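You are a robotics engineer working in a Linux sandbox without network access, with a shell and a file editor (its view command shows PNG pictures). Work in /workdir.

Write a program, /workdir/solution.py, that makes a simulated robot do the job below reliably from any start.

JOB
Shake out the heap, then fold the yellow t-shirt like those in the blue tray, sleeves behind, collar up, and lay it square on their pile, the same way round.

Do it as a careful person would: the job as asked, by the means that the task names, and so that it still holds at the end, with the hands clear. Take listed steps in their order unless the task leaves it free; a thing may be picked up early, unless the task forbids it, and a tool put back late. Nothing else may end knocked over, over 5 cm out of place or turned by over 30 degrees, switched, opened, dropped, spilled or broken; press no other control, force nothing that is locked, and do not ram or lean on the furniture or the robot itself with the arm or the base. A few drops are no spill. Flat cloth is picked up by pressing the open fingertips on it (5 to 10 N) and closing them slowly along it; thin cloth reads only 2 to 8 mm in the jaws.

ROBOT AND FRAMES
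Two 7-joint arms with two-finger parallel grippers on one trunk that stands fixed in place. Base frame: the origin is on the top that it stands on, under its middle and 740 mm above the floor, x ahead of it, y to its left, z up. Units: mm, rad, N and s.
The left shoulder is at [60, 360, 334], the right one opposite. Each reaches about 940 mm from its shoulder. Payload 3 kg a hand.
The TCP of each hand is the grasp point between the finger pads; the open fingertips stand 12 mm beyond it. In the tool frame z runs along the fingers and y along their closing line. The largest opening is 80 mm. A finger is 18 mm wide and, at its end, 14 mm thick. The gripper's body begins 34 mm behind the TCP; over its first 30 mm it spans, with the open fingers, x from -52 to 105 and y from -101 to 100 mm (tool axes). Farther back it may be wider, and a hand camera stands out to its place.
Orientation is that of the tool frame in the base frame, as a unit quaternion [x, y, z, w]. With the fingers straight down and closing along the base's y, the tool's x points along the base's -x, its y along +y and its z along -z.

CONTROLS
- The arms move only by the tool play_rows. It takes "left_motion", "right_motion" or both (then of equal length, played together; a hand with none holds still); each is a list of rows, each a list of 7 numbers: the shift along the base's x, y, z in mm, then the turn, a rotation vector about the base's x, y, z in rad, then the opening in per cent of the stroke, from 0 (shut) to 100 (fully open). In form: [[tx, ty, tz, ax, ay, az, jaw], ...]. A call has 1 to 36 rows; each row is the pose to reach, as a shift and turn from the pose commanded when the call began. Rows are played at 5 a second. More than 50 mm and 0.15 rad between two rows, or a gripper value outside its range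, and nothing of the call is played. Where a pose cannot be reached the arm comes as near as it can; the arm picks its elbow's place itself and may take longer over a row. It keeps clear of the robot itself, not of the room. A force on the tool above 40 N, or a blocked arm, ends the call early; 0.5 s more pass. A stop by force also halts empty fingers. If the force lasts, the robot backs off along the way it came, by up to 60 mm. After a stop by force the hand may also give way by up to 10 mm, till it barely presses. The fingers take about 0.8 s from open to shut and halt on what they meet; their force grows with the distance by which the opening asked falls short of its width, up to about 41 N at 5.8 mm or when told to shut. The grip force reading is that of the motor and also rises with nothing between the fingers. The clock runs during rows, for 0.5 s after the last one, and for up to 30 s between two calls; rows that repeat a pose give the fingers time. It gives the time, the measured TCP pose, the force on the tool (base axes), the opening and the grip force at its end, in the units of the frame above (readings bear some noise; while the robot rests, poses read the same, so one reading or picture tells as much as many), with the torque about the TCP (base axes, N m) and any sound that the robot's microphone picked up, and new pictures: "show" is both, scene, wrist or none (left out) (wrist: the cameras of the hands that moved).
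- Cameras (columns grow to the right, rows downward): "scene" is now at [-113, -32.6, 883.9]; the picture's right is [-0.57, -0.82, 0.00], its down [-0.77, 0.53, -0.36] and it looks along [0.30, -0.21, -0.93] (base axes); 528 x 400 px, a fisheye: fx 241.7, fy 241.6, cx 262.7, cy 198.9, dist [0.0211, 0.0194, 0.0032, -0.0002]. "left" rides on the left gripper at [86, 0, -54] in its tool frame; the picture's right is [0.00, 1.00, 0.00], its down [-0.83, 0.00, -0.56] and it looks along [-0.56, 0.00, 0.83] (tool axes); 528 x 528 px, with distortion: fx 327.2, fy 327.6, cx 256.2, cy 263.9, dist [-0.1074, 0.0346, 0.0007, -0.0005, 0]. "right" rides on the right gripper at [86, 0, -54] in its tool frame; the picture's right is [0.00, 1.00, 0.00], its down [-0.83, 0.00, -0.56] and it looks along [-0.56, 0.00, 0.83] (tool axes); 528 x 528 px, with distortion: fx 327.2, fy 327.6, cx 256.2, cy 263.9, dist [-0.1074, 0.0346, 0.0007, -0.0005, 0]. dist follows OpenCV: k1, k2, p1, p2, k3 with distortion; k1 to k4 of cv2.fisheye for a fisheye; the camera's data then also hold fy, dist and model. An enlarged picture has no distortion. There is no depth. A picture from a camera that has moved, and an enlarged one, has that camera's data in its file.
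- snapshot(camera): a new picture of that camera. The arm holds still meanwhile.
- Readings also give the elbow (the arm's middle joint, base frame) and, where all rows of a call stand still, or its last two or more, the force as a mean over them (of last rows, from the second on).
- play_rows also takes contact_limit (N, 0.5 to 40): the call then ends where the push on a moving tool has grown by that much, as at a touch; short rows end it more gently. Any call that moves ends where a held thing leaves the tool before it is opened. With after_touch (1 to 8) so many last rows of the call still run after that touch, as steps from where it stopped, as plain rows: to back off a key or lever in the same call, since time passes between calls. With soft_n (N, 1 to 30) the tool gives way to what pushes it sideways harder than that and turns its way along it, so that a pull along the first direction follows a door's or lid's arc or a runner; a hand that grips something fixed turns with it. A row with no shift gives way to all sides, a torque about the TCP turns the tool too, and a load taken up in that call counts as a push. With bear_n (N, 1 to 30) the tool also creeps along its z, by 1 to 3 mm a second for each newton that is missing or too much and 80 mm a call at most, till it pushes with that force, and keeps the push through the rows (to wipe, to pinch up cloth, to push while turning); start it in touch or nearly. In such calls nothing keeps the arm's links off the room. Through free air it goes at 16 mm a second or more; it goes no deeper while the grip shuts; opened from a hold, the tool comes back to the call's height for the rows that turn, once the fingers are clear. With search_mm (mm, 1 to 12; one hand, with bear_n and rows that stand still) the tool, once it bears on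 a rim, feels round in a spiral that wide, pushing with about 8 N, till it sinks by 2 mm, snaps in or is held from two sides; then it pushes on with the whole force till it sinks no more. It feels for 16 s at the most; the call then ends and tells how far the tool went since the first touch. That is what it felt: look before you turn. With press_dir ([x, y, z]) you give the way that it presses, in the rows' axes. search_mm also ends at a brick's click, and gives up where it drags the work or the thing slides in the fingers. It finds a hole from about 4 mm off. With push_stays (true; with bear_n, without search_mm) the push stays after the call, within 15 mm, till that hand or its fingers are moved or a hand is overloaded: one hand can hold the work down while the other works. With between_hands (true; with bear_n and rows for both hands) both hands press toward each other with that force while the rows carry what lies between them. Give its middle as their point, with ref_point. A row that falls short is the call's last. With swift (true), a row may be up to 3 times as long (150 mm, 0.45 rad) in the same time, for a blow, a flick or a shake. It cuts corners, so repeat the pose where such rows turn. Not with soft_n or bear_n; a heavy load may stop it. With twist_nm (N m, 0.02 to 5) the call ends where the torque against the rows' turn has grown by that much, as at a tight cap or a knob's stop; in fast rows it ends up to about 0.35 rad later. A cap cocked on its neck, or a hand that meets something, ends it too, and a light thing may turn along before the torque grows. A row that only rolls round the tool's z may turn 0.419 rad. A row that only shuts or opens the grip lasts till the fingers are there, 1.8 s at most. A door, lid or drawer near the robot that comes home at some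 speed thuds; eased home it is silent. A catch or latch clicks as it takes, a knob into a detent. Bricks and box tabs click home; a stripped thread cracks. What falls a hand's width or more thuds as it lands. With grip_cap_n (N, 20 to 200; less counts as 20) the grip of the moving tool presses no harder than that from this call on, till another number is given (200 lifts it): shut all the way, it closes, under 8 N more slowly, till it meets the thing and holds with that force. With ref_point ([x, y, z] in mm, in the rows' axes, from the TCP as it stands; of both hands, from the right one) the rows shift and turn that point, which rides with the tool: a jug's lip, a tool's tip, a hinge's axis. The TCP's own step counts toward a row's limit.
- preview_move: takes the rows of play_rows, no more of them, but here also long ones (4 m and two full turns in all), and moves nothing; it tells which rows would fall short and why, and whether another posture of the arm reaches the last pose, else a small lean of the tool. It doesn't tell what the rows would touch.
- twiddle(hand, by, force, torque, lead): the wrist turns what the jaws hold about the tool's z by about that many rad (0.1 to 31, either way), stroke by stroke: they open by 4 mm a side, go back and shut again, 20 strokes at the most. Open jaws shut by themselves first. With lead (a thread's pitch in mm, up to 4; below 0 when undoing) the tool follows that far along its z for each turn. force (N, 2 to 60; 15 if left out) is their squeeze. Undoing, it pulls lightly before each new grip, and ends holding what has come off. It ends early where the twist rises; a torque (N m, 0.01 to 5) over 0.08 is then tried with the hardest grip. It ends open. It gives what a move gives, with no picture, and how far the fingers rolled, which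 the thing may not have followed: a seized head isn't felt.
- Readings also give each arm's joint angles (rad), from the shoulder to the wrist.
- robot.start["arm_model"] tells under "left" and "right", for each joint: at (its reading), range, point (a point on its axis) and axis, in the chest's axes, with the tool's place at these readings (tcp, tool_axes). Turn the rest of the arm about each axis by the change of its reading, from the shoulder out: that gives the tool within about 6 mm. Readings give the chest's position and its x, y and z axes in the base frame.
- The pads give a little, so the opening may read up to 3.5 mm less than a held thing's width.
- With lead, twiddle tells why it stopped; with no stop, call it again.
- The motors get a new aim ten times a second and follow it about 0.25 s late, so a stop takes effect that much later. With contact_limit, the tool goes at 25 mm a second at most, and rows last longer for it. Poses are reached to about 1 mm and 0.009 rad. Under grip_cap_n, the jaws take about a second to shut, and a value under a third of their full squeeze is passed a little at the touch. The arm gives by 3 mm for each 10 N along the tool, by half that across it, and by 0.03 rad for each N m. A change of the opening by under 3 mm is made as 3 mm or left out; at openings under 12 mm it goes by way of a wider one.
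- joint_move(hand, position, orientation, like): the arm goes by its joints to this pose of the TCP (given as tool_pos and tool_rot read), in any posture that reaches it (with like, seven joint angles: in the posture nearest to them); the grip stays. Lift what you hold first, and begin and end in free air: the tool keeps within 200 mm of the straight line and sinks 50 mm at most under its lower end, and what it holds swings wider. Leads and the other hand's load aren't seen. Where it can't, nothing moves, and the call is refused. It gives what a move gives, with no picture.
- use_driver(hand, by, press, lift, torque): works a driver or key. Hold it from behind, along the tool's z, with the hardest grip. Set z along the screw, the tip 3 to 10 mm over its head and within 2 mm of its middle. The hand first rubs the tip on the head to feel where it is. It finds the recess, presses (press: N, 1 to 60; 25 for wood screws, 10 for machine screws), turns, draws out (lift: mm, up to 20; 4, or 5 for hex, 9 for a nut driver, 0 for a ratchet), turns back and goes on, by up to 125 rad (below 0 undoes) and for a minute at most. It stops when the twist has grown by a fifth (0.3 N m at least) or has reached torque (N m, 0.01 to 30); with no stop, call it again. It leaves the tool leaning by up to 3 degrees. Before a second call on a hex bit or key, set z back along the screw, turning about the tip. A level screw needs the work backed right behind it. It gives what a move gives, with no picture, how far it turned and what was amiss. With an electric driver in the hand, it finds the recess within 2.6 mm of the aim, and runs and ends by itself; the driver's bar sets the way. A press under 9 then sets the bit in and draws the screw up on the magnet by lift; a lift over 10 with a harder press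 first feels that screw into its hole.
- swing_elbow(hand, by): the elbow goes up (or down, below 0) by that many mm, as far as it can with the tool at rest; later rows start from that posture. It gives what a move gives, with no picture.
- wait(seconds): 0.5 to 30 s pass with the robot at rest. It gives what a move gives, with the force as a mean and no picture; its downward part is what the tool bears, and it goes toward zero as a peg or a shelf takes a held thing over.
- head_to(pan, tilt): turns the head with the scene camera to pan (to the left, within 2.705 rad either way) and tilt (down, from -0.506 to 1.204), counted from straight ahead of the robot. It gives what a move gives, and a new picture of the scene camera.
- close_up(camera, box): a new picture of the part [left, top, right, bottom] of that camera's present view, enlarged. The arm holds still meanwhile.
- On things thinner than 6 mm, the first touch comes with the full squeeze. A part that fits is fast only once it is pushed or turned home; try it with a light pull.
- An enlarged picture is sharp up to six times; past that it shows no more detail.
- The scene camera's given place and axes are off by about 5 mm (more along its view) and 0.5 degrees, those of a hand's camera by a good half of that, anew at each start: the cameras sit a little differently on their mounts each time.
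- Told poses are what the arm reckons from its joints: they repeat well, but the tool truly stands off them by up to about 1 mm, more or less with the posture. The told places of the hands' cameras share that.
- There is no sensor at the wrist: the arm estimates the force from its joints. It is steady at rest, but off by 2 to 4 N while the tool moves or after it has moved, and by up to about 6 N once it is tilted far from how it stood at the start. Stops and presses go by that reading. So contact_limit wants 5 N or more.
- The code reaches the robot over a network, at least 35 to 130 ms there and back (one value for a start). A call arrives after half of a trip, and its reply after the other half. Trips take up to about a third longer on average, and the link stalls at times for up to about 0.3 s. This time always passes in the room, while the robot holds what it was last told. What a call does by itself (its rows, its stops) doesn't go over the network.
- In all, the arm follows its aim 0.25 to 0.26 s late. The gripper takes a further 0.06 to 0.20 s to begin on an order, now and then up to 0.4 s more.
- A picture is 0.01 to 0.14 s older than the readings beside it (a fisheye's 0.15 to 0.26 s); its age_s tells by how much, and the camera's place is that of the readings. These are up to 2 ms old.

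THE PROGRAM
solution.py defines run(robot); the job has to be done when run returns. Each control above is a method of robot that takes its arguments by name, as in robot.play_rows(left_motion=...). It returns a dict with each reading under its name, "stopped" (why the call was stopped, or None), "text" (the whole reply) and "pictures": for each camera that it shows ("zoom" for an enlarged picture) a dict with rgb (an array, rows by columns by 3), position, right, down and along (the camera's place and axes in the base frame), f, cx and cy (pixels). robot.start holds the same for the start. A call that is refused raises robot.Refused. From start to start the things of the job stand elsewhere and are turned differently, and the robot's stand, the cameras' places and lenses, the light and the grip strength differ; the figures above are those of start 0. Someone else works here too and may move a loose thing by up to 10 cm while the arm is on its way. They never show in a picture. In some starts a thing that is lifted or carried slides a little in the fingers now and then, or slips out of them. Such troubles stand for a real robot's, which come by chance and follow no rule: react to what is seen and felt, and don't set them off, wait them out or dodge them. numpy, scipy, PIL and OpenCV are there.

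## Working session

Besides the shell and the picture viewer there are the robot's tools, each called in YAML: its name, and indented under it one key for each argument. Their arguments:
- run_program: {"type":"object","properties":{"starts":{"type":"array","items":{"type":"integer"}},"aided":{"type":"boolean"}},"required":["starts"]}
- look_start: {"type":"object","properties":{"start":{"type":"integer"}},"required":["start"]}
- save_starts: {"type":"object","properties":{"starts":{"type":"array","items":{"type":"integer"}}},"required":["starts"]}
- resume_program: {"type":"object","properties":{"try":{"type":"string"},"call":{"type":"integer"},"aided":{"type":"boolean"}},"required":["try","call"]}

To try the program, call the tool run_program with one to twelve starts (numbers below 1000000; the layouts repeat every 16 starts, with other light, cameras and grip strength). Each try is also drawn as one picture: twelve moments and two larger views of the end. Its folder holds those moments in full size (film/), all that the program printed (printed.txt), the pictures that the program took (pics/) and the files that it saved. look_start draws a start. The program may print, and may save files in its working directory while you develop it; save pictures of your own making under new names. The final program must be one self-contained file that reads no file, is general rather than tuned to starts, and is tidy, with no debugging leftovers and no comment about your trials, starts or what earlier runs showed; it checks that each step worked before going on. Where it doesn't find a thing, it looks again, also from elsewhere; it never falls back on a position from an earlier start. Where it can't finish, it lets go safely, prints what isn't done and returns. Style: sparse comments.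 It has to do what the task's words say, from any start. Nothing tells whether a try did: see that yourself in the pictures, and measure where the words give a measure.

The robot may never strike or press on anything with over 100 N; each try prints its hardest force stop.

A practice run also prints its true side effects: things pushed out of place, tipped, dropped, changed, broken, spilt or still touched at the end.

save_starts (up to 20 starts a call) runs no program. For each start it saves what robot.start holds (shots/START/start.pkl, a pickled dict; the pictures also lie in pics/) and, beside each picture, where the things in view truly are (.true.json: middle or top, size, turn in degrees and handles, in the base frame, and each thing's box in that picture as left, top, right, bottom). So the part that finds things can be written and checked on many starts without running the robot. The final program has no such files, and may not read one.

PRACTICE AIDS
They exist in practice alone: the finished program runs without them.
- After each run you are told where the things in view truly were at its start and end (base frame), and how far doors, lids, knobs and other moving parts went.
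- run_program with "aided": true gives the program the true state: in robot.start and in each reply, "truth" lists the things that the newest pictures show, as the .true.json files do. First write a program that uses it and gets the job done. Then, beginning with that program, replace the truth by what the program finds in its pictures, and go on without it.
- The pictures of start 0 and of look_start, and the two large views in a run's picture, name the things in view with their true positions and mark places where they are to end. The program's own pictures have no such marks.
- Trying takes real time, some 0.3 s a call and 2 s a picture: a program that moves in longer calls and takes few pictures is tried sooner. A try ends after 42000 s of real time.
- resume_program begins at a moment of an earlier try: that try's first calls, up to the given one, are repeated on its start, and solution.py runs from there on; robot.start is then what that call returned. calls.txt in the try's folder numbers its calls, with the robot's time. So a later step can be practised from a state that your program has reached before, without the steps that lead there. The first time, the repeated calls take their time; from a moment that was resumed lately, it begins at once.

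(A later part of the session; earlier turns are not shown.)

run_program:
  starts: [65,66,67,68,69,70,71,72,73,75,77,78]
  aided: true

```text
start 65: the program ran to its end; ended at 241 s after 158 calls; force stops 0; side effects: none; picture: runs/025_start65/film.png
truly, at the start (base frame, mm): yellow t-shirt middle [397.0, -196.0, 31.0], its own corners (two of the hem, then the upper outer ends) [[435.0, -176.0, 2.0], [404.0, -226.0, 1.0], [393.0, -288.0, 1.0], [381.0, -138.0, 1.0]], the middle of its top edge [361.0, -241.0, 22.0], 20% lying open; folded yellow t-shirt middle [479.0, -511.0, 35.0], turned -43.0 degrees; folded yellow t-shirt middle [483.0, -500.0, 14.0], turned -45.0 degrees; shirt tray middle [474.0, -510.0, 6.0], turned -44.0 degrees
truly, at the end (base frame, mm): yellow t-shirt middle [459.0, -509.0, 59.0], its own corners (two of the hem, then the upper outer ends) [[492.0, -416.0, 52.0], [562.0, -503.0, 58.0], [477.0, -458.0, 63.0], [512.0, -495.0, 61.0]], the middle of its top edge [527.0, -428.0, 47.0], 29% lying open; folded yellow t-shirt middle [472.0, -509.0, 35.0], turned -42.0 degrees; folded yellow t-shirt middle [476.0, -497.0, 14.0], turned -45.0 degrees; shirt tray middle [466.0, -508.0, 6.0], turned -43.0 degrees
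quit

start 66: the program ran to its end; ended at 485 s after 315 calls; force stops 0; side effects: shirt is still touched; picture: runs/025_start66/film.png
truly, at the start (base frame, mm): yellow t-shirt middle [454.0, 375.0, 31.0], its own corners (two of the hem, then the upper outer ends) [[444.0, 417.0, 2.0], [485.0, 374.0, 1.0], [542.0, 348.0, 1.0], [394.0, 374.0, 1.0]], the middle of its top edge [488.0, 328.0, 22.0], 20% lying open
truly, at the end (base frame, mm): yellow t-shirt middle [401.0, 140.0, 5.0], its own corners (two of the hem, then the upper outer ends) [[484.0, 350.0, 36.0], [641.0, 162.0, 23.0], [460.0, -106.0, 3.0], [226.0, 139.0, 11.0]], the middle of its top edge [252.0, 13.0, 6.0], 84% lying open; folded yellow t-shirt middle [734.0, 457.0, 14.0], turned 46.0 degrees; shirt tray middle [746.0, 448.0, 6.0], turned 46.0 degrees; folded yellow t-shirt middle [746.0, 453.0, 35.0], turned 49.0 degrees
Trying again: the left hand has no cloth
quit

start 67: the program ran to its end; ended at 437 s after 304 calls; force stops 0; side effects: none; picture: runs/025_start67/film.png
truly, at the start (base frame, mm): yellow t-shirt middle [345.0, -93.0, 31.0], its own corners (two of the hem, then the upper outer ends) [[388.0, -84.0, 2.0], [344.0, -124.0, 1.0], [316.0, -181.0, 1.0], [346.0, -33.0, 1.0]], the middle of its top edge [298.0, -127.0, 22.0], 20% lying open; folded yellow t-shirt middle [410.0, -444.0, 35.0], turned -44.0 degrees; folded yellow t-shirt middle [414.0, -434.0, 14.0], turned -46.0 degrees; shirt tray middle [405.0, -443.0, 6.0], turned -45.0 degrees
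truly, at the end (base frame, mm): yellow t-shirt middle [399.0, -439.0, 58.0], its own corners (two of the hem, then the upper outer ends) [[414.0, -342.0, 56.0], [533.0, -504.0, 7.0], [426.0, -444.0, 50.0], [457.0, -407.0, 60.0]], the middle of its top edge [453.0, -324.0, 43.0], 31% lying open; folded yellow t-shirt middle [411.0, -445.0, 35.0], turned -43.0 degrees; folded yellow t-shirt middle [415.0, -435.0, 14.0], turned -46.0 degrees; shirt tray middle [406.0, -444.0, 6.0], turned -45.0 degrees
Trying again: stopped in row 4 (right hand): the held thing left the tool; the commanded pose is now the measured one
Trying again: a pose was out of reach
quit

start 68: the program ran to its end; ended at 476 s after 304 calls; force stops 0; side effects: none; picture: runs/025_start68/film.png
truly, at the start (base frame, mm): yellow t-shirt middle [334.0, -118.0, 31.0], its own corners (two of the hem, then the upper outer ends) [[376.0, -107.0, 2.0], [334.0, -150.0, 1.0], [310.0, -208.0, 1.0], [332.0, -58.0, 1.0]], the middle of its top edge [289.0, -155.0, 22.0], 20% lying open; folded yellow t-shirt middle [406.0, -439.0, 35.0], turned -46.0 degrees; folded yellow t-shirt middle [412.0, -430.0, 14.0], turned -48.0 degrees; shirt tray middle [401.0, -437.0, 6.0], turned -47.0 degrees
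truly, at the end (base frame, mm): yellow t-shirt middle [351.0, 94.0, 14.0], its own corners (two of the hem, then the upper outer ends) [[267.0, 153.0, 14.0], [357.0, 194.0, 10.0], [368.0, 103.0, 5.0], [346.0, 75.0, 30.0]], the middle of its top edge [315.0, 182.0, 33.0], 26% lying open; folded yellow t-shirt middle [406.0, -439.0, 35.0], turned -46.0 degrees; folded yellow t-shirt middle [412.0, -430.0, 14.0], turned -48.0 degrees; shirt tray middle [401.0, -437.0, 6.0], turned -47.0 degrees
Trying again: the hands would meet
Trying again: the folded shirt cannot be carried there
Trying again: a pose was out of reach
Trying again: the folded shirt cannot be carried there
Trying again: the folded shirt cannot be carried there
quit

start 69: the program ran to its end; ended at 202 s after 133 calls; force stops 0; side effects: none; picture: runs/025_start69/film.png
truly, at the start (base frame, mm): yellow t-shirt middle [490.0, 325.0, 31.0], its own corners (two of the hem, then the upper outer ends) [[498.0, 368.0, 2.0], [518.0, 311.0, 1.0], [559.0, 264.0, 1.0], [435.0, 349.0, 1.0]], the middle of its top edge [503.0, 268.0, 22.0], 20% lying open
truly, at the end (base frame, mm): yellow t-shirt middle [820.0, 376.0, 59.0], its own corners (two of the hem, then the upper outer ends) [[725.0, 400.0, 57.0], [803.0, 456.0, 60.0], [793.0, 383.0, 50.0], [800.0, 369.0, 63.0]], the middle of its top edge [741.0, 456.0, 47.0], 28% lying open; folded yellow t-shirt middle [804.0, 388.0, 35.0], turned 47.0 degrees

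start 70: the program ran to its end; ended at 253 s after 160 calls; force stops 0; side effects: none; picture: runs/025_start70/film.png
truly, at the start (base frame, mm): yellow t-shirt middle [515.0, 283.0, 31.0], its own corners (two of the hem, then the upper outer ends) [[529.0, 324.0, 2.0], [541.0, 266.0, 1.0], [577.0, 214.0, 1.0], [464.0, 314.0, 1.0]], the middle of its top edge [521.0, 225.0, 22.0], 20% lying open
truly, at the end (base frame, mm): yellow t-shirt middle [830.0, 351.0, 60.0], its own corners (two of the hem, then the upper outer ends) [[752.0, 380.0, 56.0], [805.0, 454.0, 57.0], [803.0, 374.0, 50.0], [778.0, 298.0, 56.0]], the middle of its top edge [768.0, 431.0, 48.0], 25% lying open

start 71: the program ran to its end; ended at 240 s after 153 calls; force stops 1, the hardest at 40 N; side effects: none; picture: runs/025_start71/film.png
truly, at the start (base frame, mm): yellow t-shirt middle [322.0, 470.0, 31.0], its own corners (two of the hem, then the upper outer ends) [[293.0, 503.0, 2.0], [350.0, 484.0, 1.0], [413.0, 488.0, 1.0], [269.0, 442.0, 1.0]], the middle of its top edge [375.0, 446.0, 22.0], 20% lying open; folded yellow t-shirt middle [489.0, 753.0, 35.0], turned 91.0 degrees; folded yellow t-shirt middle [479.0, 749.0, 14.0], turned 88.0 degrees; shirt tray middle [492.0, 748.0, 6.0], turned 90.0 degrees
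truly, at the end (base frame, mm): yellow t-shirt middle [498.0, 745.0, 57.0], its own corners (two of the hem, then the upper outer ends) [[396.0, 701.0, 61.0], [383.0, 778.0, 56.0], [510.0, 736.0, 50.0], [466.0, 776.0, 63.0]], the middle of its top edge [385.0, 728.0, 60.0], 29% lying open
quit

start 72: the program ran to its end; ended at 295 s after 190 calls; force stops 0; side effects: none; picture: runs/025_start72/film.png
truly, at the start (base frame, mm): yellow t-shirt middle [330.0, -91.0, 31.0], its own corners (two of the hem, then the upper outer ends) [[373.0, -86.0, 2.0], [326.0, -122.0, 1.0], [294.0, -176.0, 1.0], [336.0, -31.0, 1.0]], the middle of its top edge [280.0, -121.0, 22.0], 20% lying open; folded yellow t-shirt middle [420.0, -425.0, 35.0], turned -41.0 degrees; folded yellow t-shirt middle [424.0, -411.0, 14.0], turned -44.0 degrees; shirt tray middle [414.0, -424.0, 6.0], turned -42.0 degrees
truly, at the end (base frame, mm): yellow t-shirt middle [412.0, -428.0, 59.0], its own corners (two of the hem, then the upper outer ends) [[468.0, -356.0, 61.0], [515.0, -414.0, 56.0], [478.0, -470.0, 63.0], [344.0, -416.0, 55.0]], the middle of its top edge [477.0, -338.0, 47.0], 28% lying open; folded yellow t-shirt middle [422.0, -423.0, 35.0], turned -41.0 degrees; folded yellow t-shirt middle [426.0, -409.0, 14.0], turned -44.0 degrees; shirt tray middle [417.0, -422.0, 6.0], turned -43.0 degrees
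quit

start 73: the program ran to its end; ended at 176 s after 128 calls; force stops 0; side effects: none; picture: runs/025_start73/film.png
truly, at the start (base frame, mm): yellow t-shirt middle [519.0, 374.0, 31.0], its own corners (two of the hem, then the upper outer ends) [[520.0, 418.0, 2.0], [548.0, 365.0, 1.0], [597.0, 325.0, 1.0], [460.0, 390.0, 1.0]], the middle of its top edge [540.0, 320.0, 22.0], 20% lying open
truly, at the end (base frame, mm): yellow t-shirt middle [328.0, 21.0, 14.0], its own corners (two of the hem, then the upper outer ends) [[270.0, -46.0, 10.0], [248.0, 14.0, 6.0], [326.0, 21.0, 11.0], [277.0, -2.0, 14.0]], the middle of its top edge [250.0, -68.0, 2.0], 31% lying open
Trying again: a pose was out of reach
Trying again: a pose was out of reach
Trying again: a pose was out of reach
Trying again: play_rows was refused: row 1 steps farther than a row can; nothing moved
Trying again: a pose was out of reach
quit

start 75: the program ran to its end; ended at 480 s after 311 calls; force stops 1, the hardest at 40 N; side effects: shirt tray was pushed out of place; shirt is still touched; picture: runs/025_start75/film.png
truly, at the start (base frame, mm): yellow t-shirt middle [345.0, -105.0, 31.0], its own corners (two of the hem, then the upper outer ends) [[389.0, -104.0, 2.0], [338.0, -135.0, 1.0], [301.0, -186.0, 1.0], [357.0, -46.0, 1.0]], the middle of its top edge [293.0, -129.0, 22.0], 20% lying open; folded yellow t-shirt middle [392.0, -452.0, 35.0], turned -44.0 degrees; folded yellow t-shirt middle [396.0, -442.0, 14.0], turned -46.0 degrees; shirt tray middle [387.0, -450.0, 6.0], turned -45.0 degrees
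truly, at the end (base frame, mm): yellow t-shirt middle [502.0, -115.0, 173.0], its own corners (two of the hem, then the upper outer ends) [[495.0, -75.0, 36.0], [531.0, -132.0, 110.0], [497.0, -120.0, 141.0], [448.0, -80.0, 130.0]], the middle of its top edge [530.0, -104.0, 75.0], 11% lying open; folded yellow t-shirt middle [406.0, -196.0, 35.0], turned -44.0 degrees; folded yellow t-shirt middle [410.0, -186.0, 14.0], turned -46.0 degrees; shirt tray middle [400.0, -195.0, 6.0], turned -45.0 degrees
Trying again: a pose was out of reach
quit

start 77: the program ran to its end; ended at 288 s after 187 calls; force stops 0; side effects: none; picture: runs/025_start77/film.png
truly, at the start (base frame, mm): yellow t-shirt middle [348.0, 249.0, 31.0], its own corners (two of the hem, then the upper outer ends) [[314.0, 275.0, 2.0], [373.0, 268.0, 1.0], [433.0, 285.0, 1.0], [302.0, 210.0, 1.0]], the middle of its top edge [405.0, 236.0, 22.0], 20% lying open; folded yellow t-shirt middle [525.0, 535.0, 35.0], turned 89.0 degrees; folded yellow t-shirt middle [515.0, 533.0, 14.0], turned 87.0 degrees; shirt tray middle [528.0, 531.0, 6.0], turned 88.0 degrees
truly, at the end (base frame, mm): yellow t-shirt middle [534.0, 537.0, 58.0], its own corners (two of the hem, then the upper outer ends) [[446.0, 514.0, 63.0], [454.0, 577.0, 56.0], [508.0, 536.0, 50.0], [511.0, 534.0, 68.0]], the middle of its top edge [430.0, 534.0, 47.0], 28% lying open; folded yellow t-shirt middle [520.0, 531.0, 35.0], turned 90.0 degrees; folded yellow t-shirt middle [510.0, 528.0, 14.0], turned 88.0 degrees; shirt tray middle [523.0, 526.0, 6.0], turned 89.0 degrees
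Trying again: stopped in row 5 (left hand): the arm was blocked (arm near the other arm); the commanded pose is now the measured one
quit

start 78: the program ran to its end; ended at 242 s after 152 calls; force stops 0; side effects: none; picture: runs/025_start78/film.png
truly, at the start (base frame, mm): yellow t-shirt middle [377.0, 376.0, 31.0], its own corners (two of the hem, then the upper outer ends) [[349.0, 409.0, 2.0], [405.0, 390.0, 1.0], [468.0, 394.0, 1.0], [324.0, 348.0, 1.0]], the middle of its top edge [430.0, 352.0, 22.0], 20% lying open; folded yellow t-shirt middle [421.0, 648.0, 35.0], turned 93.0 degrees; folded yellow t-shirt middle [410.0, 643.0, 14.0], turned 90.0 degrees; shirt tray middle [424.0, 644.0, 6.0], turned 91.0 degrees
truly, at the end (base frame, mm): yellow t-shirt middle [432.0, 641.0, 59.0], its own corners (two of the hem, then the upper outer ends) [[341.0, 596.0, 58.0], [358.0, 716.0, 54.0], [395.0, 615.0, 59.0], [407.0, 651.0, 65.0]], the middle of its top edge [323.0, 634.0, 47.0], 27% lying open; folded yellow t-shirt middle [420.0, 645.0, 35.0], turned 93.0 degrees; folded yellow t-shirt middle [408.0, 639.0, 14.0], turned 91.0 degrees
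```

```bash
cd /workdir; ls runs | tail -15; wc -l src/*.py; cat dev/l.sh; cat dev/s.sh
```

```text
022_start9
023_start61
024_start61
025_start65
025_start66
025_start67
025_start68
025_start69
025_start70
025_start71
025_start72
025_start73
025_start75
025_start77
025_start78
  399 src/a_see.py
  279 src/b_move.py
  874 src/c_job.py
   90 src/d_dev.py
    7 src/e_var.py
    7 src/e_var_base.py
 1656 total
#!/bin/sh
for d in "$@"; do echo "== $d"; grep -v ' mv \| draw \| peek \| start \| pick 0\| top \| edges\| tip \|snag [lr][a-z]* 0.0\| rim 2\| place \| tray \[' /workdir/runs/$d/log.txt | sed 's/^\[\([0-9]*\) [0-9]*s\]/\1:/; s/ \[([0-9]*, -*[0-9]*, 35,.*//; s/ \[([0-9]*, -*[0-9]*, 14,.*//; s/(.err.*//;s/shirt area/A/; s/SETBACK/SB/; s/the force on the tool passed.*/FORCE/; s/TEXT play_rows None \([lr]\)[a-z]* hand out of reach, approached as far as the arm can: row [0-9]* /\1 /; s/TEXT preview_move None \([lr]\)[a-z]* hand would fall short: [^(]*/PV \1 /' | cut -c1-${W:-170} | tail -${N:-60} | tr '\n' '|' | tr -s ' '; echo; done
#!/bin/sh
for d in "$@"; do echo "== $d"; grep -v ' mv \| draw \| peek \| tip \| start \|snag [lr][a-z]* 0.0\| gaps \| place \| TEXT play_rows stopped\|TEXT play_rows None [lr][a-z]* hand: *$' /workdir/runs/$d/log.txt | sed 's/shirt area/A/; s/SETBACK/SB/; s/the force on the tool passed.*/FORCE/; s/TEXT play_rows None \([lr]\)[a-z]* hand out of reach, approached as far as the arm can: row [0-9]* /\1 /; s/ match / m/; s/ short / sh/; s/ sleeves / sl/; s/^\[\([0-9]*\) [0-9]*s\]/\1:/; s/ True / T /; s/ False / F /' | tr -d "'" | cut -c1-${W:-130} | tr '\n' ' '; echo; done
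```

```bash
cd /workdir; cat src/c_job.py | sed -n 1,420p
```

```text
HANG = {hand: np.array([555.0, 70 * SIDE[hand], 740.0]) for hand in HANDS}
HOLD = np.array([540.0, 0.0, 505.0])
OPEN_AREA = 100000.0
MOTIF_AT = -160.0
CORNER = 22.0  # a folded shirt is gripped this far in from its sides
TAKING, LAYING = (-150.0, 0.0), (-65.0, 125.0)  # where along it the hands then work
EXTRA_MOVE = 1500.0
P = dict(taut=12, in_sleeve=3, in_hem=0, cin=20, kv=12, width=48, low=40)  #DEV


def lattice(first, turns):
    """That frame, followed by frames all over the top that are turned from it by these angles."""
    x, y, turn = (g.ravel() for g in np.meshgrid(np.arange(200.0, 720, 25), np.arange(-400.0, 401, 25), turns))
    return Frame(np.vstack([first.origin, np.c_[x, y]]), first.angle + np.r_[0, turn])


def lack(value, least):
    return np.maximum(least - value, 0)**2


def choose_place(table, outline, held, pairs, ways):
    """The best places to lay the shirt down: frames headed the way that the hands drag it, and their left.

    Points are (towards the left hand, along the drag). The outline has to be on the free top; held
    lists places of the hands that lay it, pairs those of later grips, for which the hands may swap.
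    """
    grids = np.meshgrid(np.arange(100.0, 720, 20), np.arange(-340.0, 341, 20), np.arange(-80.0, 81, 10), ways)
    x, y, angle, way = (g.ravel() for g in grids)
    origin, ahead = np.c_[x, y], direction(angle)
    leftward, forward = left_of(ahead), ahead * way[:, None]

    def world(point):
        return origin + point[0] * leftward + point[1] * forward

    cost = 0.003 * np.sum((world((0, -200)) - [420, 0])**2, 1) + 0.05 * angle**2
    for *point, weight in outline:
        cost += weight * lack(table.room(world(point)), 25) + 6 * min(weight, 1) * lack(table.inside(world(point)), -15)
    for left, right in held:
        cost += pair_cost(world(left), world(right))
    cost += sum(10 * lack(table.inside(world(point)), 10) for point in held[0])
    keep = np.argsort(cost)[:3000]
    origin, leftward, forward, cost = origin[keep], leftward[keep], forward[keep], cost[keep]
    for steps in pairs:
        places = [(world(a), world(b)) for a, b in steps]
        cost += np.minimum(sum(pair_cost(a, b) for a, b in places), sum(pair_cost(b, a) for a, b in places))
        cost += sum(0.5 * lack(table.from_pile(p), 115) for p in places[0])
    places = []
    for _ in range(6):
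        best = np.argmin(cost)
        note("place", origin[best], int(heading(forward[best])), "cost", int(cost[best])) if not places else 0  #DEV
        places.append((Frame(origin[best], heading(forward[best])), leftward[best]))
        cost[np.linalg.norm(np.c_[origin - origin[best], 150 * (forward - forward[best])], axis=1) < 50] = np.inf
    return places


def corner_cost(frame, side, stations):
    """The cost of holding a folded shirt by its corners, the left hand at that side of it."""
    return sum(pair_cost(frame.world(70 * side, v), frame.world(-70 * side, v)) for v in stations)


def rim_grips(tray, size, goal):
    """(cost, hand, frames on the way) for sliding the tray by its rim, at the corners where the pile leaves room."""
    options = []
    for hand, side, (inward, ahead) in product(HANDS, (1, -1), ((24, 1.5), (1.5, 24))):
        grip = Frame(tray.world(side * (size[0] / 2 - inward), ahead - size[1] / 2), tray.angle + (180 if ahead > inward else -90 * side))
        way = [tray.carried(grip, tray.towards(goal, share)) for share in np.linspace(0, 1, 9)]
        spots, wrists = (np.array([f.world(0, lean) for f in way]) for lean in (0, 103))
        twist = np.array([f.angle for f in way]) - easy_yaw(hand, wrists)
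        turns = 360 * np.round((twist.max(0) + twist.min(0)) / 720)
        cost = reach_cost(hand, wrists) + lack(radius(hand, spots), 300) + 3 * lack(-np.abs(twist - turns), -135)
        options.append((cost.max(0), hand, [Frame(f.origin, f.angle - turns) for f in way]))
    return options


def plan_stacking(table, tray, size, parcel):
    """Where the folded shirt has to wait and the tray has to stand for both hands to reach them; None for what may stay."""
    def cheapest(frames, cost, count):
        keep = np.r_[0, 1 + np.argsort(cost[1:])[:count]]
        return frames[keep], cost[keep]

    def border(frames):
        return np.array([frames.world(u, v) for u, v in resample(np.array([(-95, -115), (95, -115), (95, 115), (-95, 115.0)]), 52)[0]])

    plans = []
    for side in (1, -1):
        docks, parks = lattice(tray, np.arange(-150, 151, 15)), lattice(parcel, np.arange(-180, 180, 15))
        moved = 3 * lack(table.inside(docks.origin), 90) + np.linalg.norm(docks.origin - tray.origin, axis=1) + 4 * np.abs(docks.angle - tray.angle)
        docks, dock_cost = cheapest(docks, corner_cost(docks, side, LAYING) + np.r_[0, moved[1:] + EXTRA_MOVE], 1500)
        moved = np.min([cost for cost, _, _ in rim_grips(tray, size, docks)], 0)
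        for pose in (tray.towards(docks, share) for share in np.linspace(0.125, 1, 8)):
            moved += 5 * lack(np.maximum(table.inside(pose.origin), -tray.gap(pose.origin, size)), 20)
            moved += sum(5 * lack(pose.gap(foot, size), 125) for foot in SHOULDER.values()) + 5 * lack(pose.gap(POST, size), 90)
        docks, dock_cost = cheapest(docks, dock_cost + np.r_[0, moved[1:]], 120)

        moved = np.min([corner_cost(parcel, s, TAKING) + corner_cost(parks, s, LAYING) for s in (1, -1)], 0)
        moved += 2 * lack(table.room(border(parks)).min(0), 15) + lack(table.inside(parks.world(0, -150)), 15) + 2 * np.abs(parks.angle - parcel.angle)
        parks, park_cost = cheapest(parks, corner_cost(parks, side, TAKING) + np.r_[0, moved[1:] + 2 * EXTRA_MOVE], 700)

        docked = docks[:, None, None]
        gap = np.min([tray.towards(docked, share).gap(border(parks), size).min(1) for share in (0.4, 0.7, 0.85, 1)], 0)
        hands = np.array([parks.world(u, v) for u in (-70, 70) for v in (-150, -90)])
        cost = dock_cost[:, None] + park_cost + lack(docked.gap(hands, size).min(1), 100)
        cost[1:] += 8 * lack(gap[1:], 35)
        dock, park = np.unravel_index(np.argmin(cost), cost.shape)
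        plans.append((cost[dock, park], parks[park] if park else None, docks[dock] if dock else None))
    note("plans", [(int(c), *[f and (*f.origin.astype(int).tolist(), int(wrap(f.angle))) for f in fs]) for c, *fs in plans])  #DEV
    return min(plans, key=lambda plan: plan[0])[1:]


def share_out(a, b):
    """Which hand takes which of two points."""
    return dict(zip(HANDS, (a, b) if pair_cost(a, b) <= pair_cost(b, a) else (b, a)))


def crossing(rays):
    """The point nearest to several (start, direction) rays."""
    sums = [np.eye(3) - np.outer(along, along) for _, along in rays]
    return np.linalg.solve(sum(sums), sum(m @ start for m, (start, _) in zip(sums, rays)))


def ray_to(picture, point):
    start = np.asarray(picture["position"], float)
    return start, unit(point - start)


class Job:
    def __init__(self, robot):
        self.arms = Arms(robot)
        self.scene = self.table = self.pile = self.pile_size = self.tray = self.tray_size = self.home = self.eye = None
        self.pile_top = 36.0
        self.shirt_at = self.frame = self.porthole = None
        self.stage, self.lays, self.relays, self.misses, self.shifts, self.stackings = "loose", [], 0, 0, 0, 0

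    # Looking

    def waiting(self, hand):
        return at((520, 400 * SIDE[hand], 380), (-30 * SIDE[hand], 0, 0))

    def pick(self, choices):
        """The first choice that the arms can follow, from where they are or else, if empty, from their waiting places."""
        choice = self.arms.pick(choices)
        if choices and not choice and not any(map(self.arms.holds, HANDS)):
            self.arms.move({h: [self.waiting(h)] for h in HANDS})
            for hand in HANDS:
                self.arms.untwist(hand, 0.1)
            choice = self.arms.pick(choices)
        return choice

    def look_down(self, centre, height, hands=HANDS, back=60.0):
        """A picture from a hand camera above a place, about that far nearer to the arm's foot."""
        choices = []
        for hand, facing, behind in product(hands, (1, -1), np.arange(-200.0, 360, 20)):
            yaw = azimuth(hand, centre) - 90 * (1 - facing) * SIDE[hand]
            turn = vec(yaw, min(22 - np.degrees(np.arctan2(behind, height)), 35), 0)
            place = vec(centre - behind * direction(yaw), height) - rotation(turn).apply([86, 0, -54])
            strain = wrist_strain(hand, place, -facing * turn[1]) + max(330 - radius(hand, place), 0) - 3 * facing
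            strain += 0.1 * abs(facing * behind - back) + 0.02 * abs(radius(hand, centre) - 480)
            choices.append((strain, hand, place, turn))
        _, hand, place, turn = min(choices, key=lambda c: c[0])
        self.arms.move({hand: [at(place, turn)], OTHER[hand]: [self.waiting(OTHER[hand])]})
        for each in HANDS:
            self.arms.untwist(each)
        return self.arms.picture(hand)

    def overview(self, attempt=0):
        """A picture of the whole top; later attempts take it with the head and the arms elsewhere."""
        aside = (400, 400, 140)[attempt % 3]
        self.arms.move({h: [at((520, aside * SIDE[h], 380), (-30 * SIDE[h], 0, 0))] for h in HANDS})
        self.scene = self.arms.call("head_to", pan=(0.0, 0.6, -0.6, 0.3)[attempt % 4], tilt=0.95)["pictures"]["scene"]
        return self.scene

    def survey(self):
        pile = self.seek_pile()
        height = self.motif_height(pile)
        note("top", height)  #DEV
        if height is None or not 10 < height < 150:
            raise Setback("the pile could not be measured")
        self.pile_top = height
        self.note_pile(self.pile_in(pile.view.picture, pile.centre) or pile)
        self.tray, self.tray_size = find_tray(pile, self.pile.angle)
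        if np.any(self.tray_size < self.pile_size + 20):
            raise Setback("the tray's rim was not made out")
        self.table = Table(View.level(self.overview(), (450, 0), (650, 950), z=0, res=4), self.pile)
        note("edges", [(int(heading(n)), int(o)) for n, o in self.table.edges]); keep("scene", self.scene)  #DEV
        self.shirt_at = self.spot_shirt(self.scene)

    def pile_in(self, picture, centre):
        keep("pile", picture)  #DEV
        piles = find_piles(View.level(picture, centre, (320, 320), self.pile_top - 12, 1.5))
        return piles[0] if piles else None

    def see_pile(self, centre):
        """What lies in the tray, seen whole from above it; None where it is not there."""
        self.eye = min(HANDS, key=lambda h: radius(h, centre))
        for _ in range(3):
            pile = self.pile_in(self.look_down(centre, 430, [self.eye], 0), centre)
            if pile is None or pile.whole and np.linalg.norm(pile.centre - centre) < 45:
                break
            centre = pile.centre
        return pile

    def seek_pile(self):
        """What lies in the tray, looked for where it last was and then all over the top."""
        pile = self.tray and self.see_pile(self.tray.origin)
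        for attempt in range(self.misses, self.misses + 6):
            if not pile:
                piles = find_piles(View.level(self.overview(attempt), (450, 0), (650, 1000), z=24, res=4))
                pile = piles and self.see_pile(piles[0].centre)
        if not pile:
            raise Setback("the tray with the pile was not found")
        return pile

    def motif_height(self, pile):
        """The height of the motif on a pile just seen, from a second view a step aside."""
        arms, hand = self.arms, self.eye
        aside = left_of(direction(arms.aim[hand][3]))
        arms.move({hand: [at(arms.place(hand) - vec(150 * aside * np.sign(aside[1] * arms.place(hand)[1]), 0)), at()]}, BRISK)
        other = self.pile_in(arms.picture(hand), pile.centre)
        if not (other and other.shows_motif and pile.shows_motif):
            return None
        rays = [ray_to(p.view.picture, vec(p.porthole(), p.view.origin[2])) for p in (pile, other)]
        point = crossing(rays)
        return point[2] if np.linalg.norm(np.cross(point - rays[0][0], rays[0][1])) < 3 else None

    def note_pile(self, blob):
        """The pile's frame, centred across on the motif of its top shirt."""
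        frame, self.pile_size = collar_frame(blob)
        aside = frame.local(blob.lifted(blob.porthole(), self.pile_top))[0]
        self.place_pile(Frame(frame.world(np.clip(0.7 * aside, -8, 8), 0), frame.angle))
        note("pile", self.pile.origin.round(), round(wrap(self.pile.angle)), self.pile_size.round(), round(aside), truth_pile(self.pile))  #DEV

    def place_pile(self, pile):
        self.pile = pile
        if self.table:
            self.table.pile = pile

    def place_tray(self, tray):
        self.place_pile(self.tray.carried(self.pile, tray))
        self.tray = tray

    def follow_tray(self):
        """Look where the tray now stands, and give what lies in it."""
        pile = self.seek_pile()
        tray, size = find_tray(pile, self.tray.angle)
        note("tray", tray.origin.round(), round(wrap(tray.angle)), size.round(), "moved", self.tray.local(tray.origin).round(), round(tray.angle - self.tray.angle, 1))  #DEV
        if np.all(np.abs(size - self.tray_size) < 18):
            self.place_tray(tray)
        return pile

    def loose_cloths(self, view):
        off_pile = self.table.from_pile(view.grid()) > 14
        return [b for b in view.cloths(6000, off_pile) if self.table.room(b.centre) > -130]

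    def spot_shirt(self, scene):
        cloths = self.loose_cloths(View.level(scene, (450, 0), (650, 950), z=30, res=4))
        return cloths[0].centre if cloths else None

    def see_shirt(self, height=620.0, z=3.0):
        """The whole shirt as a hand camera sees it from above."""
        followed = False
        for attempt in range(6):
            if self.shirt_at is None:
                self.shirt_at = self.spot_shirt(self.overview(attempt))
            if self.shirt_at is None:
                continue
            view = View.level(self.look_down(self.shirt_at, height), self.shirt_at, (400, 400), z)
            if not followed and np.sum(np.abs(self.table.from_pile(view.points(view.blue)) - 110) < 45) > 120:
                note("TRAY MOVED?")  #DEV
                self.follow_tray()
                followed = True
            cloths = self.loose_cloths(view)
            self.shirt_at = (cloths[0].outline.min(0) + cloths[0].outline.max(0)) / 2 if cloths else None
            if cloths and (cloths[0].whole or attempt > 1):
                keep("shirt", view.picture)  #DEV
                return cloths[0]
            height = max(height, 620.0)
        raise Setback("the shirt was not found")

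    def snagged(self, hand):
        """Whether the hand's camera shows cloth on its open fingers."""
        x, y, z = self.arms.turn(hand).as_matrix().T
        view = View(self.arms.call("snapshot", camera=hand)["pictures"][hand], self.arms.place(hand) + 9 * x, [y, z], (-70, -22), (70, 8), 1.0)
        across, along = np.moveaxis(view.grid(), -1, 0)
        finger = np.abs(np.abs(across) - self.arms.gap(hand) / 2 - 5 - 0.55 * np.maximum(-along, 0)) < 3
        note("snag", hand, round(view.yellow[finger].mean(), 2)); keep("snag", view.picture)  #DEV
        return view.yellow[finger].mean() > 0.12

    # Gripping

    def pinch(self, pinch):
        """Take the cloth and tell where; a hand that comes up empty tries again farther in."""
        arms, grips, empty = self.arms, {}, list(pinch.grips)
        idle = {h: [self.waiting(h)] for h in HANDS if h not in empty}
        for attempt in range(3):
            trial = pinch.again(attempt)
            arms.move({**idle, **{h: trial.approach[h] for h in empty}})
            with suppress(ForceStop):
                arms.move({h: trial.sweep[h] for h in empty}, EASY, bear_n=6, press_dir=[0, 0, -1])
            for _ in range(3):
                with suppress(ForceStop):
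                    arms.move({h: [at(arms.place(h) + 2 * UP, jaw=0), at(arms.place(h) + 7 * UP, rows=2)] for h in empty}, EASY)
                    break
            grips.update({h: trial.grips[h] for h in empty})
            empty = [h for h in grips if not arms.holds(h)]
            note("gaps", [arms.gap(h) for h in grips])  #DEV
            if not empty:
                return grips
            note("MISSED", empty)  #DEV
            arms.move({h: [at(arms.place(h) + 25 * UP)] for h in empty}, EASY)
        raise Setback("the cloth could not be pinched")

    def check_grip(self, *hands):
        for hand in hands:
            if not self.arms.holds(hand):
                raise Setback(f"the {hand} hand has no cloth")

    def release(self, hands, opening, sweep=(0.0, 0.0)):
        paths = {}
        for hand in hands:
            place = self.arms.aim[hand][:3] + vec(sweep, 0)
            paths[hand] = [at(jaw=opening), at(place, rows=3)][:1 + np.any(sweep)] + [at(place + 25 * UP), at(hover(hand, place, place[2] + 70))]
        self.arms.move(paths, EASY)

    def free_fingers(self):
        """Work off any cloth that stayed hooked on a finger."""
        arms = self.arms
        for attempt in range(4):
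            hooked = [h for h in HANDS if self.snagged(h)]
            if not hooked:
                return
            note("SNAGGED", hooked)  #DEV
            aside = 45 * direction(100.0 * attempt)
            arms.move({h: [at(vec(arms.place(h)[:2], 45), jaw=8), at(jaw=76, rows=3), at(vec(arms.place(h)[:2] + aside, 150), jaw=20),
                           at(vec(arms.place(h)[:2] - aside, 110)), at(vec(arms.place(h)[:2], 170), jaw=44), at()] for h in hooked}, BRISK)

    def free_yaws(self, hand, place, yaws):
        """Those yaws, each in its usable turn and the best first, that keep the hand off the robot's feet."""
        middle = easy_yaw(hand, place)
        yaws = middle + wrap(np.asarray(yaws, float) - middle)
        body = balls(np.array([vec(place, 0, yaw, 0, 0) for yaw in yaws]))[:, :5, :2]
        gaps = np.minimum(radius(hand, body) - 190, np.linalg.norm(body - POST, axis=-1) - 125).min(1)
        off = np.abs(yaws - middle)
        cost = 0.2 * off + 4 * np.maximum(off - 135, 0) + 2 * np.maximum(-gaps, 0)
        return yaws[np.argsort(cost)]

    # Shaking out

    def take_up(self, blob, attempt):
        """Take the heap by its top, or a flatter tangle by a corner; gives the hand that holds it."""
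        arms = self.arms
        if blob.area < 36000 and attempt == 0:
            hand = self.top_grip(vec(blob.centre, 62), 48)
            arms.move({hand: [at(vec(blob.centre, 62)), at(jaw=0)]}, EASY)
            self.check_grip(hand)
            return hand
        merit = np.linalg.norm(blob.outline - blob.centre, axis=1) - np.sqrt([reach_cost(h, blob.outline) for h in HANDS])
        merit -= 3 * np.maximum(30 - self.table.room(blob.outline), 0) + np.maximum(115 - self.table.from_pile(blob.outline), 0)
        choices = []
        for _ in range(6):
            arm, k = np.unravel_index(np.argmax(merit), merit.shape)
            hand, corner = HANDS[arm], blob.outline[k]
            merit[arm, np.linalg.norm(blob.outline - corner, axis=1) < 70] = -np.inf
            outward = unit(corner - blob.centre)
            yaw = self.free_yaws(hand, corner, heading(outward) + np.array([90, -90]))[0]
            pinch = Pinch(self.table, {hand: corner}, outward, {hand: yaw}, 40, 0, 4, 9)
            choices.append(({**pinch.then(), OTHER[hand]: [self.waiting(OTHER[hand])]}, pinch))
        choice = self.pick(choices[attempt % 3 // 2:])
        if choice is None:
            return self.press_up(vec(blob.spot_near(self.table.roomiest("left"), 30), 45), 45)
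        return next(iter(self.pinch(choice[1])))

    def top_grip(self, place, opening):
        """Bring the handier hand, opened, over a place."""
        hand = min(HANDS, key=lambda h: reach_cost(h, place[:2]) + abs(radius(h, place) - 480))
        turns = [leaning(hand, place, yaw, place[2] < 50) for yaw in self.free_yaws(hand, place[:2], np.arange(0, 360, 30))[:4]]
        choices = [({hand: [at(place + 90 * UP, turn), at(place)]}, turn) for turn in turns]
        _, turn = self.pick(choices) or choices[0]
        self.arms.move({hand: [at(place + 90 * UP, turn, opening), at()], OTHER[hand]: [self.waiting(OTHER[hand])]})
        return hand

    def press_up(self, place, depth):
        """Feel down from a place for cloth that has no edge to take it by, and pinch it up."""
        arms, hand = self.arms, self.top_grip(place, 50)
        arms.move({hand: [at(place)]}, EASY)
        with suppress(ForceStop):
            arms.move({hand: [at(place - depth * UP)]}, SLOW, contact_limit=5)
        with suppress(ForceStop):
            arms.move({hand: [at(rows=3), at(jaw=8, rows=6)]}, EASY, bear_n=6, press_dir=[0, 0, -1])
        arms.move({hand: [at(arms.place(hand) + 2 * UP, jaw=0), at(arms.place(hand) + 10 * UP, rows=2)]}, EASY)
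        self.check_grip(hand)
        return hand

    def hang_up(self, holder, first=()):
        catcher = OTHER[holder]
        side = SIDE[catcher]
        ready = at(HANG[holder] + [115, 245 * side, -400], (-115 * side, -80, 0), 80)
        self.arms.move({holder: [*first, at(HANG[holder], (45 * side, -40, 0)), at()],
                        catcher: [*[self.waiting(catcher) for _ in first], ready]}, 90.0)
        self.check_grip(holder)

    def sight_tip(self, catcher, near):
        """A ray to the cloth just above the lowest tip of the hanging shirt."""
        picture = self.arms.picture(catcher)
        sideways = left_of(unit(near[:2] - np.asarray(picture["position"])[:2]))
        view = View.upright(picture, near, sideways, 200, 120, 620)
        cloths = [b for b in view.cloths(1500) if abs(b.centre[0]) < 130]
        if not cloths:
            raise Setback("the hanging shirt was not seen")
        points = cloths[0].points
        tip = points[np.argmin(points[:, 1])]
        band = points[(np.abs(points[:, 1] - tip[1] - 24) < 5) & (np.abs(points[:, 0] - tip[0]) < 45)]
        spot = view.origin + vec(band[:, 0].mean() if len(band) else tip[0], tip[1] + 24) @ view.axes
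        return ray_to(picture, spot), spot

    def catch_tip(self, holder):
        """The free hand takes the lowest tip of the hanging shirt; gives the distance between the grips."""
        arms, catcher = self.arms, OTHER[holder]
        side, hang = SIDE[catcher], HANG[holder]
```

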